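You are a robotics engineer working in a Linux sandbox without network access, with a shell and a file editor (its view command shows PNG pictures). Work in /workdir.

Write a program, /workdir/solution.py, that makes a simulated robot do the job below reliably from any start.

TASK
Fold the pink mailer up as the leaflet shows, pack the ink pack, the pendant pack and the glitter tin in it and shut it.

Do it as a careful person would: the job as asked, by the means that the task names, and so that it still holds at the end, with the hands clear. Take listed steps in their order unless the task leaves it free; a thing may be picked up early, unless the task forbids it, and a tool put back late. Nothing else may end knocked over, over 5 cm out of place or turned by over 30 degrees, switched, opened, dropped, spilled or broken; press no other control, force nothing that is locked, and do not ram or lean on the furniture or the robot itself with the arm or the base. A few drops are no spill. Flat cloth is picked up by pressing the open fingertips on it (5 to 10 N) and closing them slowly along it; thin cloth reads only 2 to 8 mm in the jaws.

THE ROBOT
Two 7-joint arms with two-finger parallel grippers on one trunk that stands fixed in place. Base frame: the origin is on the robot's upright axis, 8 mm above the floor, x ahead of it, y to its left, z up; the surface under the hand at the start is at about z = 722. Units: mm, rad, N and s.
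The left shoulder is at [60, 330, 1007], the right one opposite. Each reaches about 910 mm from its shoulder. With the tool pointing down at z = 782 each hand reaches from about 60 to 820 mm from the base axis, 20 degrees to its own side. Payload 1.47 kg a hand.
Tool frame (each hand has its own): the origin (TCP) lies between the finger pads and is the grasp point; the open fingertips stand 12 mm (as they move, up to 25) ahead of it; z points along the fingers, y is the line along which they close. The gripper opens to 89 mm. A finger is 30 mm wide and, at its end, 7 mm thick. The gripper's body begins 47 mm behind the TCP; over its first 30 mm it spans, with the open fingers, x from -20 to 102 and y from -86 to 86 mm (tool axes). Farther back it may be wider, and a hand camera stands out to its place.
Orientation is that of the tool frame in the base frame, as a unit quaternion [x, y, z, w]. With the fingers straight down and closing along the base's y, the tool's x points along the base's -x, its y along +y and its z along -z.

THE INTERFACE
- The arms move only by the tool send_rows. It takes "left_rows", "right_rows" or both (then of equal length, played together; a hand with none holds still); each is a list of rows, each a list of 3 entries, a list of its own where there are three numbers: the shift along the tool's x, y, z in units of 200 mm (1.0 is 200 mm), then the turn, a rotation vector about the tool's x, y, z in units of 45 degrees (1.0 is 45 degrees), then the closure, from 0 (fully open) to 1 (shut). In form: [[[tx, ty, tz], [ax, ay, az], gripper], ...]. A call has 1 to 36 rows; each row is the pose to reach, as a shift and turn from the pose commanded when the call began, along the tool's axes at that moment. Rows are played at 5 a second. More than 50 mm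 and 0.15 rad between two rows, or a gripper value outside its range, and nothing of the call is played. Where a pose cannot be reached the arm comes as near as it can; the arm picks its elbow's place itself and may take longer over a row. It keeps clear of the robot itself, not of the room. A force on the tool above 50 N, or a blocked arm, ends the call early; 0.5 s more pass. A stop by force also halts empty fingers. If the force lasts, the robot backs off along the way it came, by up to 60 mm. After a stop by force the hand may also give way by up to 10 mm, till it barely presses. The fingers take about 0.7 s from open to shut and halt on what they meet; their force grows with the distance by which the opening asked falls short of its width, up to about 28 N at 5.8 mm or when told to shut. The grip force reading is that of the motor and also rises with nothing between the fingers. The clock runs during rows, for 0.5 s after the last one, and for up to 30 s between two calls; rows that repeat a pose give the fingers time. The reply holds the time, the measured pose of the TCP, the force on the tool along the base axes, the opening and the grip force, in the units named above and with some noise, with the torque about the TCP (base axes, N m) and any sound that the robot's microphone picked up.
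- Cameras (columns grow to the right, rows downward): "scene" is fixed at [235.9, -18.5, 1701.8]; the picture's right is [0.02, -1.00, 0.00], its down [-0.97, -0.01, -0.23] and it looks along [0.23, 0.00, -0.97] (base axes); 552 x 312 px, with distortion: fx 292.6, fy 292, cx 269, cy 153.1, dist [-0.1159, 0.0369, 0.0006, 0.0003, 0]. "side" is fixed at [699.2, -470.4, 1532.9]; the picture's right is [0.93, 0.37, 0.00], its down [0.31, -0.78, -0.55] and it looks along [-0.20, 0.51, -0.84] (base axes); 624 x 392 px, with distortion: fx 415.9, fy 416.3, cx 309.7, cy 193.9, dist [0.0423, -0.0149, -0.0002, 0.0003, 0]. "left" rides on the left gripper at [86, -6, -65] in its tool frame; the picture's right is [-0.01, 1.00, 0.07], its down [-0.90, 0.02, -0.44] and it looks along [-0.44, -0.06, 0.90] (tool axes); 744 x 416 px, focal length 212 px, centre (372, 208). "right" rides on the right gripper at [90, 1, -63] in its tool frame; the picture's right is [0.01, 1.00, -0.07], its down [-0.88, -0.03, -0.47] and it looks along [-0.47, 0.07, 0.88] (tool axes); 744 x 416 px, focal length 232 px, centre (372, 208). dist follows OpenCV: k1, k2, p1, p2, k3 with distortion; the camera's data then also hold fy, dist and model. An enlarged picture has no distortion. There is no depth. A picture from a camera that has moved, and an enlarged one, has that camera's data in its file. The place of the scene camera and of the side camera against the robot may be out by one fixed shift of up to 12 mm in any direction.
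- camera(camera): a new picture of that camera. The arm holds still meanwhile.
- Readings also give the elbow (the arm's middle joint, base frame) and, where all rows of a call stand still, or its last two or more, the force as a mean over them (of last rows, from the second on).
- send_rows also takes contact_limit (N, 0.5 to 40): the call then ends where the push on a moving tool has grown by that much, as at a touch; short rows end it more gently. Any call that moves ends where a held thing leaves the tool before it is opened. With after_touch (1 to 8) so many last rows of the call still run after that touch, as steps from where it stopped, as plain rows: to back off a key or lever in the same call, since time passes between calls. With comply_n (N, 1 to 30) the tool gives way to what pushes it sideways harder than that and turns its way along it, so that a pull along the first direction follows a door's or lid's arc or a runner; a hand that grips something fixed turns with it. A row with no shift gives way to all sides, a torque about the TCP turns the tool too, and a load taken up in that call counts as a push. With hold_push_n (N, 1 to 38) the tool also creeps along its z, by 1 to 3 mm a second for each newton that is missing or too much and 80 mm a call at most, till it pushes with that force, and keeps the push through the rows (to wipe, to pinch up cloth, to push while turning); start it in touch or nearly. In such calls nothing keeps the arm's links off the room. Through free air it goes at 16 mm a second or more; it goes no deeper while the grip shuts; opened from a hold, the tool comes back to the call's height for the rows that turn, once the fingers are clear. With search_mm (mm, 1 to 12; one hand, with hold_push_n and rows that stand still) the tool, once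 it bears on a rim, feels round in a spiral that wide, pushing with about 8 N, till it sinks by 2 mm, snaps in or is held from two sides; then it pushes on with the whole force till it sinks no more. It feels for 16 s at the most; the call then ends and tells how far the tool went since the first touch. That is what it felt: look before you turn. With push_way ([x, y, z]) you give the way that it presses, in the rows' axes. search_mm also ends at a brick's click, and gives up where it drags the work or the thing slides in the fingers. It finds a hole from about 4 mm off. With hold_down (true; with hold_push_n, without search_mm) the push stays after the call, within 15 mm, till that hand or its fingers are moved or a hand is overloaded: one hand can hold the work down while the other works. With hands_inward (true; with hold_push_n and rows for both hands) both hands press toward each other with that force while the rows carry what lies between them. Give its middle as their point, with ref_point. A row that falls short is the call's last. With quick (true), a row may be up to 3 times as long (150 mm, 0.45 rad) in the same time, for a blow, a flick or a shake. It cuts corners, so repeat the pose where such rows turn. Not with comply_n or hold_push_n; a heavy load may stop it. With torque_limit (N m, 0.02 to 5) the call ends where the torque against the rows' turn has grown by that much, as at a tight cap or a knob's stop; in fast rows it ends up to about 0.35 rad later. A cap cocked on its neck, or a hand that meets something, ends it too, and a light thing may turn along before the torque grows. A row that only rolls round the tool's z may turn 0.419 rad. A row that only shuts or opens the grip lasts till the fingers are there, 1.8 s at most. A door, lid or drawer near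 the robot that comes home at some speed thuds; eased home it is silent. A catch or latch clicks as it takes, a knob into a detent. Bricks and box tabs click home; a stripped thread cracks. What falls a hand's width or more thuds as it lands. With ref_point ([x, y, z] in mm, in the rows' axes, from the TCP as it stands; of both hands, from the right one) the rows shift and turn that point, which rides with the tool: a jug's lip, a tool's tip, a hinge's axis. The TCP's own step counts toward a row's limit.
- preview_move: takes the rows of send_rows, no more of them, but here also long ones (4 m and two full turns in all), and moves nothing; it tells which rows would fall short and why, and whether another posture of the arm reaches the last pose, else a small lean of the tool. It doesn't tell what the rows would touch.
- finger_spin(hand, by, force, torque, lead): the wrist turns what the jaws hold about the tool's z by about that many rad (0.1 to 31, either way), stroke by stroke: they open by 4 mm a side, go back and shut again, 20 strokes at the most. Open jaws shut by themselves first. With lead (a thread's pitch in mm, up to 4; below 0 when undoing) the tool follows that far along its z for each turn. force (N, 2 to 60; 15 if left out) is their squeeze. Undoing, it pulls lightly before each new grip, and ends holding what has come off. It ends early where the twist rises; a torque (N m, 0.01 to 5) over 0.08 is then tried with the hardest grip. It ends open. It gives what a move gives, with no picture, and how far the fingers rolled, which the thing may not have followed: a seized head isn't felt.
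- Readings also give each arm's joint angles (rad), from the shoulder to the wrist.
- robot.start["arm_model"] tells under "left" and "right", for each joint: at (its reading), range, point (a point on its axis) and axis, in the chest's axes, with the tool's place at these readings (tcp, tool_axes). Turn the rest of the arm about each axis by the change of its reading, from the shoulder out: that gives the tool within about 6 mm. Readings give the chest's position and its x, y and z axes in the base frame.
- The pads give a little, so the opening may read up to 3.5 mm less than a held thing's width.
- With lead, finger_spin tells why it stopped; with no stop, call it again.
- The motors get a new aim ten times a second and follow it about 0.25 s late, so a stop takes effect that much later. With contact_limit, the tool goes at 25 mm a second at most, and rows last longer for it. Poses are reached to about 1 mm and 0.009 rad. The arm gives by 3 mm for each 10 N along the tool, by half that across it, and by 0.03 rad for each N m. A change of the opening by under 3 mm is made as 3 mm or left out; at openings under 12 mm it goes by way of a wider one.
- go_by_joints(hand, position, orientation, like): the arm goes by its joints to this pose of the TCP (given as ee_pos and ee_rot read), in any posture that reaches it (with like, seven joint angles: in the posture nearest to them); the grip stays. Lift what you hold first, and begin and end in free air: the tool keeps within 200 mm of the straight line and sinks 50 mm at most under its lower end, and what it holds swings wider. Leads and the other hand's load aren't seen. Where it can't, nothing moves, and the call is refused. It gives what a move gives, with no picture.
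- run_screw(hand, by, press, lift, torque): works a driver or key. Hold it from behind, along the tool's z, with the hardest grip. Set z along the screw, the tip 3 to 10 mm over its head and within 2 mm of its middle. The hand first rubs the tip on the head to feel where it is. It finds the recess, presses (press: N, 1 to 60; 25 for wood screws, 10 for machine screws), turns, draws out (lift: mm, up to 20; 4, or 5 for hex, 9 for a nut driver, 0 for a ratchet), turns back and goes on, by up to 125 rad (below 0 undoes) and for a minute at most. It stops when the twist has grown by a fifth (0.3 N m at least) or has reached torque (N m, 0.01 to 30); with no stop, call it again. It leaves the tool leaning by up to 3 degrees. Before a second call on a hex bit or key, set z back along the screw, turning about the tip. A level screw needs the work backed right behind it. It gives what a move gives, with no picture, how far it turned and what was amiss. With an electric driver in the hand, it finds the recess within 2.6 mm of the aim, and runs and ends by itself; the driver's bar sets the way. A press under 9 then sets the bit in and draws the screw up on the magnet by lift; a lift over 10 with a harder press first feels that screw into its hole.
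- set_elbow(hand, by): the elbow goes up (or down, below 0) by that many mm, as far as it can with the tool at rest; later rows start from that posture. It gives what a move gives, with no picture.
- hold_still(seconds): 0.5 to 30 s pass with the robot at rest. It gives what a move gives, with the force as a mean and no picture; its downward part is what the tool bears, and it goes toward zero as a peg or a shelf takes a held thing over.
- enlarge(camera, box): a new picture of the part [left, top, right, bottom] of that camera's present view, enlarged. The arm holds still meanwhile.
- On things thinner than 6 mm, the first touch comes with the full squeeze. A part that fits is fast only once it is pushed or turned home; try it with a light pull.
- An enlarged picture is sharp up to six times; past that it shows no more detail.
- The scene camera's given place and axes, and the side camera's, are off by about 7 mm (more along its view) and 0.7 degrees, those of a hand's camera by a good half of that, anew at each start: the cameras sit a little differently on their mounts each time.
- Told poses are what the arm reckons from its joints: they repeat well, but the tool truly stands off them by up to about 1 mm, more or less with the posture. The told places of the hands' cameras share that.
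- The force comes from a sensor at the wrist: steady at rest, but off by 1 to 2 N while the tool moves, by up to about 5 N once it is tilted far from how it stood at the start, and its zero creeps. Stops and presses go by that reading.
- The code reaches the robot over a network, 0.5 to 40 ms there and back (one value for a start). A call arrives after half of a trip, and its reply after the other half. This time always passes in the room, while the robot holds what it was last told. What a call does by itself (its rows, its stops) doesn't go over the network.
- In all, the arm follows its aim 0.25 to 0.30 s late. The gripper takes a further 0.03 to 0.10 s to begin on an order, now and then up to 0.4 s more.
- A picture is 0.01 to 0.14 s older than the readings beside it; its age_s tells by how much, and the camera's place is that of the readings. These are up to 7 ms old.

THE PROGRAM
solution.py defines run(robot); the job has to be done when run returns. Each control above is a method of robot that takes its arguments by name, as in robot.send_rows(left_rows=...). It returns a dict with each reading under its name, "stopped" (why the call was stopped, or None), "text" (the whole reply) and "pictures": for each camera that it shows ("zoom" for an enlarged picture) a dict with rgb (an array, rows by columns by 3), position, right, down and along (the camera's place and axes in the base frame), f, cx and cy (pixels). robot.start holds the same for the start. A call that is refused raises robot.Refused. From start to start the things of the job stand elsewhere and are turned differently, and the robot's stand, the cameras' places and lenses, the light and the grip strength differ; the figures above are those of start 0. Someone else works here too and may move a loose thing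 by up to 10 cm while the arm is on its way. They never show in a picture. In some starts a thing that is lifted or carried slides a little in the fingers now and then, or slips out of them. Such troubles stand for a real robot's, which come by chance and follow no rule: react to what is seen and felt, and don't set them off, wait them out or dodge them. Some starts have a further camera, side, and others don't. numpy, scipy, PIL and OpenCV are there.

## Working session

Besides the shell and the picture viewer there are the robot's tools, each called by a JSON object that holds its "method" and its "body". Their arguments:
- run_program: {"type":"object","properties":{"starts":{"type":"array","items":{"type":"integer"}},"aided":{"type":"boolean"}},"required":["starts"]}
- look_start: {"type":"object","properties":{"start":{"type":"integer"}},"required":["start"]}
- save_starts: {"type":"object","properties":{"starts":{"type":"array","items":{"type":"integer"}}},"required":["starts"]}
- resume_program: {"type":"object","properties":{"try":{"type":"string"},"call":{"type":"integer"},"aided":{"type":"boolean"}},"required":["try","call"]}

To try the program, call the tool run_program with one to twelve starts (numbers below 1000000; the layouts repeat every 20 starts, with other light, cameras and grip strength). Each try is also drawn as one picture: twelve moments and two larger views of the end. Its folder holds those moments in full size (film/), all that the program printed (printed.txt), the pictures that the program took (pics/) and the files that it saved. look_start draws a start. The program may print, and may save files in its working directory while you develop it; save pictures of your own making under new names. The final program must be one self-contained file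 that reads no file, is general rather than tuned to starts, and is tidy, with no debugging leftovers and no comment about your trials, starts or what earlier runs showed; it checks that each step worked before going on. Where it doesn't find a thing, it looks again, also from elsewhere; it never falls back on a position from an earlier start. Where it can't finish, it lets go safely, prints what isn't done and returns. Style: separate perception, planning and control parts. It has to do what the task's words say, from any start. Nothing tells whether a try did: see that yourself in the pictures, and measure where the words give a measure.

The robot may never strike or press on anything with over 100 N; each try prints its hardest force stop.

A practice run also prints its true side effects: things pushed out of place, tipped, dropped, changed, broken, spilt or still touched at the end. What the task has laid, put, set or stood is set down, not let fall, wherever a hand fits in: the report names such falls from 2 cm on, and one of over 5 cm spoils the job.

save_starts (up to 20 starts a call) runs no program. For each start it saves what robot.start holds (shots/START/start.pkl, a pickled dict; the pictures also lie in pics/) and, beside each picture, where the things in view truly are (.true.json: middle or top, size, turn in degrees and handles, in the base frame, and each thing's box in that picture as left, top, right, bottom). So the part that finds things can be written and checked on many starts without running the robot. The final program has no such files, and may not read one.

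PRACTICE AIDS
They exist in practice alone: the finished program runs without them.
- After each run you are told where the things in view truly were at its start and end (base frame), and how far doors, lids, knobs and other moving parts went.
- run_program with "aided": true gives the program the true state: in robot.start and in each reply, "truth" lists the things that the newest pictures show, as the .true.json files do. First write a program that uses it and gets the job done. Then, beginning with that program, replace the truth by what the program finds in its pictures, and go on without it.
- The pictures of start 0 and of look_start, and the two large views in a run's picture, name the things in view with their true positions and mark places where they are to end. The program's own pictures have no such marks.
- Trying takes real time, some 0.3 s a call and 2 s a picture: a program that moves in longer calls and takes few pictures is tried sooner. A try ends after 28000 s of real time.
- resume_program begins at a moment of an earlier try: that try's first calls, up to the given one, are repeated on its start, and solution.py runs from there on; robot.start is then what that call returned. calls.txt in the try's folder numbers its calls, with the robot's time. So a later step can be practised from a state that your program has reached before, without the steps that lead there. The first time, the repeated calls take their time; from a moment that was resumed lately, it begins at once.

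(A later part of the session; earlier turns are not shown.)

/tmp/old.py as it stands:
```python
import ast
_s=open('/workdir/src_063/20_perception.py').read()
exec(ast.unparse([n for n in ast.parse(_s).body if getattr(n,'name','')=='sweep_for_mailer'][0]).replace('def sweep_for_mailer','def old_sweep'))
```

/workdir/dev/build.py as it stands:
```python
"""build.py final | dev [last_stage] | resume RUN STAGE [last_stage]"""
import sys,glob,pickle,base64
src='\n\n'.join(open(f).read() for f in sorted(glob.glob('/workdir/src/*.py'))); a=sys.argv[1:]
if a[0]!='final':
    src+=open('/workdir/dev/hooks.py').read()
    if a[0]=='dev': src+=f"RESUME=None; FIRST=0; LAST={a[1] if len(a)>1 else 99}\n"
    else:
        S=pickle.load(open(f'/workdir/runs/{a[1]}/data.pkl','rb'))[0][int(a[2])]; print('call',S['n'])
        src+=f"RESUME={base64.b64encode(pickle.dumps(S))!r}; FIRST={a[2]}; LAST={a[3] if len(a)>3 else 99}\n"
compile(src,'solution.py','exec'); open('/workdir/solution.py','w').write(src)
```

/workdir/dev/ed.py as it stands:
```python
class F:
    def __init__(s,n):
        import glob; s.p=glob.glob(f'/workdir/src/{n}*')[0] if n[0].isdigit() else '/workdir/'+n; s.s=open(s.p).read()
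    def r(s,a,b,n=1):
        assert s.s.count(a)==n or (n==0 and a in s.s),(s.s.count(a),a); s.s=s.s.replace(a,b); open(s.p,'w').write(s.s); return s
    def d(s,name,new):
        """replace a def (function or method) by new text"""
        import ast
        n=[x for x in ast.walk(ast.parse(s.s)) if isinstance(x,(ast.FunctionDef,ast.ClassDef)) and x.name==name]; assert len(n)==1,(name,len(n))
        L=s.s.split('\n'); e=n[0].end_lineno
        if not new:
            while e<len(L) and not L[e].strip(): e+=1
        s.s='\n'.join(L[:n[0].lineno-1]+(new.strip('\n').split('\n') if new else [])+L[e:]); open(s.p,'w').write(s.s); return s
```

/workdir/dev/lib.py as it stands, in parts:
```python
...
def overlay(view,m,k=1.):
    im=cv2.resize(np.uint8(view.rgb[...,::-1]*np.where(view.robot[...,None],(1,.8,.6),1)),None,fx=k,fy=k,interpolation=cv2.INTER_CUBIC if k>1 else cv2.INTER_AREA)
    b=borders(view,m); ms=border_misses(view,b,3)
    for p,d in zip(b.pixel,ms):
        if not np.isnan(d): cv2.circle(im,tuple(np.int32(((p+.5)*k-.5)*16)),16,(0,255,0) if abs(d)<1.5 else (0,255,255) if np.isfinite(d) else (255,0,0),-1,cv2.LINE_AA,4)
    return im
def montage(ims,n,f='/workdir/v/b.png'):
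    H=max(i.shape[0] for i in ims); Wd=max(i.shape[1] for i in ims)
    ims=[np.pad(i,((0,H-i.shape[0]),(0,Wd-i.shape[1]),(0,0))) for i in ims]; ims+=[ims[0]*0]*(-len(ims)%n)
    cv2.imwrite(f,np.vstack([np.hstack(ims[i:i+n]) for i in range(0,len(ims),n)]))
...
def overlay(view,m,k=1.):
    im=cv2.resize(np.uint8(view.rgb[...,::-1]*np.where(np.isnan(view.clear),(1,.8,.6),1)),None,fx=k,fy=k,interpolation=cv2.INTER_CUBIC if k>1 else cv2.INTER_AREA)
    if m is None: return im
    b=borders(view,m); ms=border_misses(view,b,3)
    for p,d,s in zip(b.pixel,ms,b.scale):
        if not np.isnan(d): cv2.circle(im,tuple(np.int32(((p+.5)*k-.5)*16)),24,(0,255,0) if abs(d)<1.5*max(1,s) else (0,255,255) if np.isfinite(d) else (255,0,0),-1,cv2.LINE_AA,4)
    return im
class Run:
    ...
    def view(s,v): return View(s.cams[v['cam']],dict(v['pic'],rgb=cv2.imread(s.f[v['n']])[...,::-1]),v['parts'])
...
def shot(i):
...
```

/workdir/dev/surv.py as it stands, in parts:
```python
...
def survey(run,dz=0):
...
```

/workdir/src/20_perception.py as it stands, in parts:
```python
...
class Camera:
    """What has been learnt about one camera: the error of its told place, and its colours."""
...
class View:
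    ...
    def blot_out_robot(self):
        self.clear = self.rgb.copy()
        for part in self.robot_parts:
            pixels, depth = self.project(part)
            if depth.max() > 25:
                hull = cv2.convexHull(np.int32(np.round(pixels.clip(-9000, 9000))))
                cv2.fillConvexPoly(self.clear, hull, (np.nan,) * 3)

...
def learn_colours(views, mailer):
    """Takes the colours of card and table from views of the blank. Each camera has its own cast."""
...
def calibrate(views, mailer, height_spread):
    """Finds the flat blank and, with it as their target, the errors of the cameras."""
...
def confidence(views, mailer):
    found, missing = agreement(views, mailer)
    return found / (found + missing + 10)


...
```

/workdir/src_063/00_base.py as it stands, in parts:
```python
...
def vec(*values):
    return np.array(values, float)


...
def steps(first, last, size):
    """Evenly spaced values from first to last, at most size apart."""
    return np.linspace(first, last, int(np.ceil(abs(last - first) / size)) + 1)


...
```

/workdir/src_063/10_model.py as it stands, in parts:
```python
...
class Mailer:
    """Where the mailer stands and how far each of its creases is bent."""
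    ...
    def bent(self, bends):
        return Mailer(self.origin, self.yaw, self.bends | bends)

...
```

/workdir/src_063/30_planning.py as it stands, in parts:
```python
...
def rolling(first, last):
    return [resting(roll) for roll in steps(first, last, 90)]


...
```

```bash
cd /workdir; cat >> dev/surv.py <<'E'
RUNS=[];_seen=set()
for _r in open('/tmp/survruns.txt').read().split()[::-1]:
    if _r.split('start')[1] not in _seen: _seen.add(_r.split('start')[1]); RUNS.append(_r)
def true_of(run): return shot(int(run.split('start')[1])%20)[3]
E
cat > /tmp/a.py <<'E'
exec(open('/workdir/dev/surv.py').read())
for run in RUNS[int(sys.argv[1])::2]:
    t=true_of(run); out=[]
    z0=survey(run)[2].origin[2]
    for dz in (-48,48):
        views,middle,m,cams=survey(run,t.origin[2]+dz-z0)
        v0=survey(run)[0]
        for a,b in zip(views,v0): a.robot_parts=b.robot_parts; a.blot_out_robot()
        learn_colours([views[-4],*middle[1:]],m)
        f=calibrate(views,m,30); out+=[(f.origin-t.origin).round(1),round(f.yaw-t.yaw,1),'%.2f'%min(confidence([v],f) for v in views[2:])]
    print(run,*out,flush=True)
E
(OMP_NUM_THREADS=1 python3 /tmp/a.py 0 > /tmp/o0 & OMP_NUM_THREADS=1 python3 /tmp/a.py 1 > /tmp/o1; wait); cat /tmp/o0 /tmp/o1
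```

```text
063_start317 [-1.6 -0.4 -1.2] -0.5 0.82 [-1.2 -0.7 -1.8] -0.5 0.79
063_start315 [-1.4 -0.5 -2. ] 0.2 0.72 [-1.4 -0.5 -2. ] 0.2 0.72
063_start313 [ 0.6 -0.8 -1.3] -0.4 0.71 [ 0.6 -0.8 -1.2] -0.4 0.71
063_start311 [-0.5 -0.7  0. ] 0.5 0.84 [-0.5 -0.7 -0. ] 0.5 0.83
063_start309 [ 1.1  0.1 -1.2] 0.0 0.55 [ 1.1  0.1 -1.3] 0.0 0.49
063_start307 [-0.6 -1.3 -1.2] -0.5 0.82 [-0.6 -1.3 -1.3] -0.5 0.81
061_start318 [-0.5 -1.1 -3.4] -0.5 0.82 [-0.5 -1.1 -3.4] -0.5 0.82
061_start303 [-1.   0.  -2.9] 0.5 0.75 [-1.   0.  -2.9] 0.5 0.75
057_start319 [-0.9  0.9 -1.4] -0.3 0.73 [-1.   0.9 -1.4] -0.4 0.72
057_start302 [ 0.9  1.2 -3.2] 0.3 0.76 [ 0.9  1.2 -3.2] 0.3 0.75
056_start77 [-1.5 -0.5 -1.5] -0.5 0.67 [-1.5 -0.6 -1.6] -0.5 0.66
056_start75 [-0.6 -0.3 -0.2] 0.3 0.86 [-0.6 -0.3 -0.2] 0.3 0.86
056_start73 [ 0.2 -0.4 -1.1] -0.3 0.74 [ 0.2 -0.4 -1.1] -0.3 0.73
056_start71 [ 0.   0.2 -1. ] 0.4 0.84 [ 0.   0.2 -1. ] 0.4 0.82
056_start69 [-0.2 -1.1 -0.8] -0.0 0.79 [-0.3 -1.1 -0.8] -0.0 0.79
056_start67 [-0.1 -0.4 -1.6] -0.4 0.83 [-0.1 -0.4 -1.6] -0.4 0.83
051_start65 [ 0.   0.3 -1.4] 0.4 0.84 [ 0.1  0.3 -1.4] 0.4 0.83
051_start63 [-0.9 -0.8 -2.6] 0.4 0.74 [-0.9 -0.8 -2.6] 0.4 0.74
051_start61 [ 0.1 -0.3 -1.9] -0.1 0.84 [ 0.2 -0.4 -2. ] -0.0 0.83
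051_start58 [-0.4  0.1 -3.3] -0.6 0.73 [-0.5  0.1 -3.3] -0.6 0.73
049_start54 [ 0.  -0.1 -1.3] -0.4 0.85 [ 0.  -0.1 -1.4] -0.4 0.85
063_start316 [-0.1  0.2  1.5] -0.3 0.81 [-0.1  0.2  1.5] -0.3 0.81
063_start314 [-0.9  0.3 -2.3] -0.4 0.79 [-0.9  0.3 -2.3] -0.4 0.78
063_start312 [ 0.5  0.  -2.9] -0.2 0.75 [ 0.5 -0.  -2.9] -0.2 0.74
063_start310 [ 0.1  0.3 -3.8] -0.1 0.80 [ 0.1  0.3 -3.8] -0.1 0.80
063_start308 [ 0.5  0.2 -0.7] -0.5 0.78 [ 0.5  0.2 -0.7] -0.5 0.77
063_start306 [ 0.1 -1.3 -2. ] 0.0 0.74 [ 0.1 -1.3 -2. ] 0.0 0.74
061_start305 [-0.1 -0.1 -0.4] 0.4 0.82 [-0.  -0.1 -0.4] 0.4 0.80
061_start301 [-0.5 -0.9 -2.6] 0.1 0.82 [-0.5 -1.  -2.7] 0.1 0.82
057_start304 [ 0.7  0.9 -0.9] -0.3 0.77 [ 0.7  0.9 -0.9] -0.3 0.77
057_start300 [-1.5 -0.8 -2. ] 0.6 0.82 [-1.5 -0.8 -2. ] 0.6 0.81
056_start76 [-0.7 -0.5 -3.5] -0.3 0.66 [-0.7 -0.5 -3.5] -0.3 0.66
056_start74 [ 0.5  0.2 -1.5] -0.3 0.82 [ 0.5  0.2 -1.5] -0.3 0.82
056_start72 [ 1.   0.2 -3.2] -0.3 0.76 [ 1.   0.2 -3.2] -0.3 0.76
056_start70 [-1.2 -0.1 -2.8] 0.0 0.83 [-1.2 -0.1 -2.8] 0.0 0.82
056_start68 [ 1.3  0.  -2.3] -0.3 0.73 [ 1.3 -0.  -2.3] -0.3 0.72
056_start66 [ 0.9  0.2 -1.8] 0.2 0.78 [ 0.9  0.2 -1.8] 0.2 0.78
051_start64 [ 0.6  0.1 -0.4] -0.3 0.85 [ 0.6  0.1 -0.5] -0.3 0.85
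051_start62 [ 0.4  0.3 -1.4] 0.2 0.76 [ 0.4  0.3 -1.4] 0.2 0.76
051_start60 [ 0.3 -0.3 -5. ] 0.8 0.78 [ 0.3 -0.3 -5. ] 0.8 0.78
049_start56 [ 0. -0. -1.] -0.1 0.80 [-2.7 -2.7  4.3] 0.5 0.04
049_start132 [-0.2  0.7 -1.6] -0.3 0.76 [-0.2  0.7 -1.7] -0.3 0.76
```

```bash
cd /workdir; cat > /tmp/e.py <<'E'
exec(open('/workdir/dev/ed.py').read())
F('50').r('''                learn_colours([views[-4], *middle[1:]], self.mailer)
                found = calibrate(views, self.mailer, 30)
''','''                found = self.mailer
                for _ in range(2):
                    learn_colours([views[-4], *middle[1:]], found)
                    found = calibrate(views, found, 30)
''').r('''rolling(70, -60)))
''','''rolling(70, -60)))
            self.cameras = {name: Camera(name) for name in self.cameras}
''').r('score > 0.1','score > 0.25',2)
E
python3 /tmp/e.py
cat > /tmp/a.py <<'E'
exec(open('/workdir/dev/surv.py').read())
for run,dz in (('049_start56',48),('063_start309',48)):
    t=true_of(run); z0=survey(run)[2].origin[2]
    views,middle,f,cams=survey(run,t.origin[2]+dz-z0)
    for a,b in zip(views,survey(run)[0]): a.robot_parts=b.robot_parts; a.blot_out_robot()
    for _ in range(2):
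        learn_colours([views[-4],*middle[1:]],f)
        f=calibrate(views,f,30); print((f.origin-t.origin).round(1),round(f.yaw-t.yaw,1),['%.2f'%confidence([v],f) for v in views])
montage([overlay(v,f,.7) for v in views[2:8]],3)
E
python3 /tmp/a.py
```

```text
[-2.7 -2.7  4.3] 0.5 ['0.07', '0.77', '0.84', '0.09', '0.82', '0.85', '0.04', '0.83', '0.86']
[ 0. -0. -1.] -0.1 ['0.81', '0.73', '0.84', '0.83', '0.80', '0.85', '0.91', '0.83', '0.86']
[ 1.1  0.1 -1.3] 0.0 ['0.69', '0.86', '0.92', '0.72', '0.82', '0.92', '0.49', '0.87', '0.91']
[ 1.1  0.1 -1.3] 0.0 ['0.67', '0.86', '0.92', '0.72', '0.82', '0.92', '0.48', '0.87', '0.91']
```

View /workdir/v/b.png

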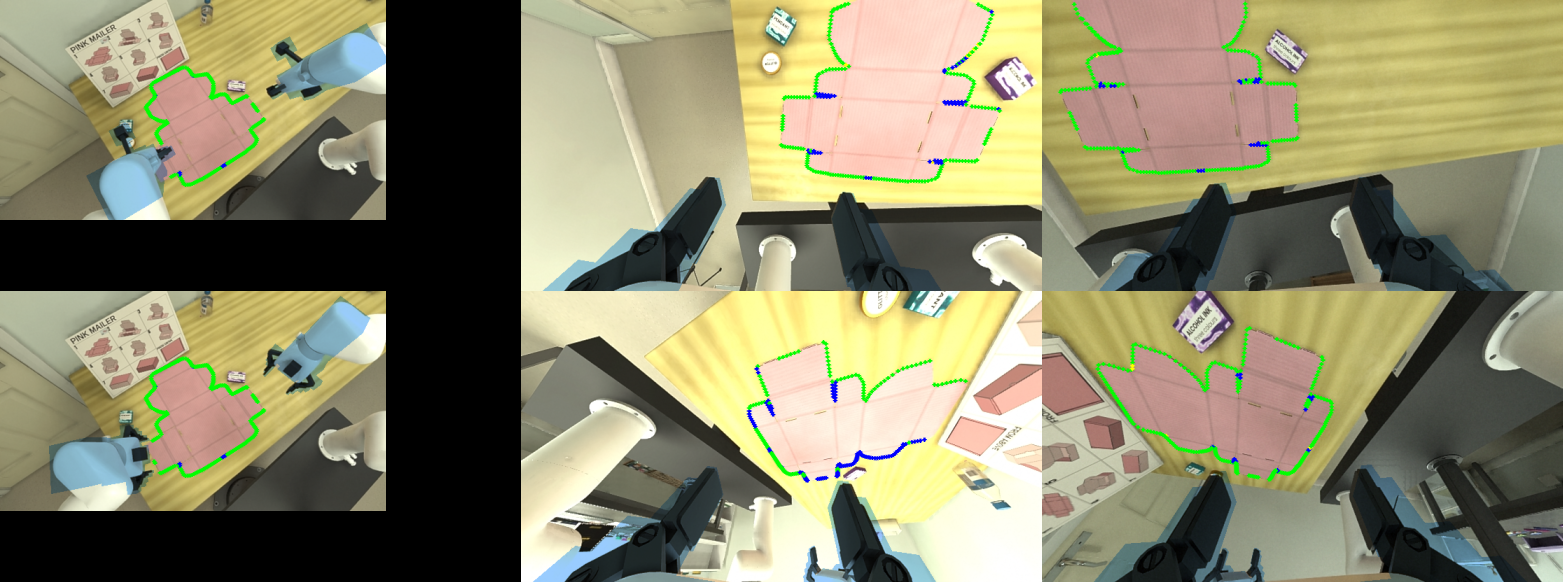

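```bash
cd /workdir; cat > /tmp/e.py <<'E'
exec(open('/workdir/dev/ed.py').read())
F('50').r('for view in views[2:]) > 0.4:','for view in views[2:]) > 0.25:')
E
python3 /tmp/e.py
cat > /tmp/a.py <<'E'
exec(open('/workdir/dev/lib.py').read()); exec(open('/tmp/old.py').read())
rng=np.random.default_rng(int(sys.argv[1])); A=[]
for s in range(66+int(sys.argv[1]),78,2):
    r=Run(f'056_start{s}')
    for l in r.L[s%2::2]:
        v=r.view(l['views'][0]); t=Mailer(*l['after']); b=Mailer(*l['before']).bent(l['expected'])
        m=Mailer(b.origin+vec(*rng.uniform(-70,70,2),0),b.yaw+rng.uniform(-15,15),b.bends); o=[]
        for f in (old_sweep,sweep_for_mailer):
            sc,g=f(v,m,130,m.yaw+steps(-36,36,3)); o+=[sc,np.linalg.norm(g.origin-t.origin),abs(g.yaw-t.yaw)]
        A.append(o)
        if o[4]>22 or o[5]>8: print(s,l['n'],l['where'],np.array(o),flush=True)
A=np.array(A); print(len(A),'old bad',((A[:,1]>22)|(A[:,2]>8)).sum(),'new bad',((A[:,4]>22)|(A[:,5]>8)).sum())
E
(OMP_NUM_THREADS=1 python3 /tmp/a.py 0 > /tmp/o0 & OMP_NUM_THREADS=1 python3 /tmp/a.py 1 > /tmp/o1; wait); tail -n 15 /tmp/o0 /tmp/o1
```

```text
==> /tmp/o0 <==
66 117 fold_back_ear [ 0.26 36.01  8.15  0.57 29.23  5.15]
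66 204 finish_roll [ 0.22 25.8   0.41  0.45 26.77 11.59]
68 230 finish_roll [ 0.3  44.93 10.01  0.43 30.12  1.01]
70 208 finish_roll [ 0.27 20.3   5.33  0.38 23.67  5.33]
70 373 square_wing [ 0.3  15.16  1.07  0.43 30.16  4.93]
72 195 lock_first_side [ 0.29 64.61 18.3   0.42 28.56  0.3 ]
72 377 sweep_wing [ 0.32 19.57  1.63  0.44 23.85  1.63]
74 120 fold_back_ear [ 0.22 22.72  3.36  0.6  22.72  3.36]
74 145 fold_back_ear [ 0.21 28.87  5.35  0.61 32.21  5.35]
74 207 finish_roll [ 0.16 41.66  0.07  0.42 61.24 21.07]
74 381 square_wing [ 0.2  25.62  2.72  0.42 25.62  2.72]
76 117 fold_back_ear [ 0.19 32.79  7.13  0.59 22.19  4.13]
76 206 finish_roll [ 0.17 95.1  48.73  0.42 13.51 20.27]
145 old bad 12 new bad 13

==> /tmp/o1 <==
67 192 lock_first_side [ 0.28 71.06 39.39  0.5  23.28  6.39]
69 111 grip_front_wall [ 0.15 22.43  5.44  0.63 27.39  5.44]
69 191 lock_first_side [ 0.12 69.42 36.01  0.45 53.06 15.01]
73 192 lock_first_side [ 0.31 64.21 25.53  0.49 47.48 13.53]
75 124 fold_back_ear [ 0.31 11.65  1.81  0.59 27.21  4.81]
75 211 finish_roll [ 0.22 21.5   0.68  0.36 24.72  2.32]
77 193 lock_first_side [ 0.21 62.25 23.17  0.49 37.12 11.17]
145 old bad 7 new bad 7
```

```bash
cd /workdir; (cd dev; python3 dry.py c 3 | head -1); python3 dev/build.py dev
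```

```text
250 calls 504.79999999999995 s left
```

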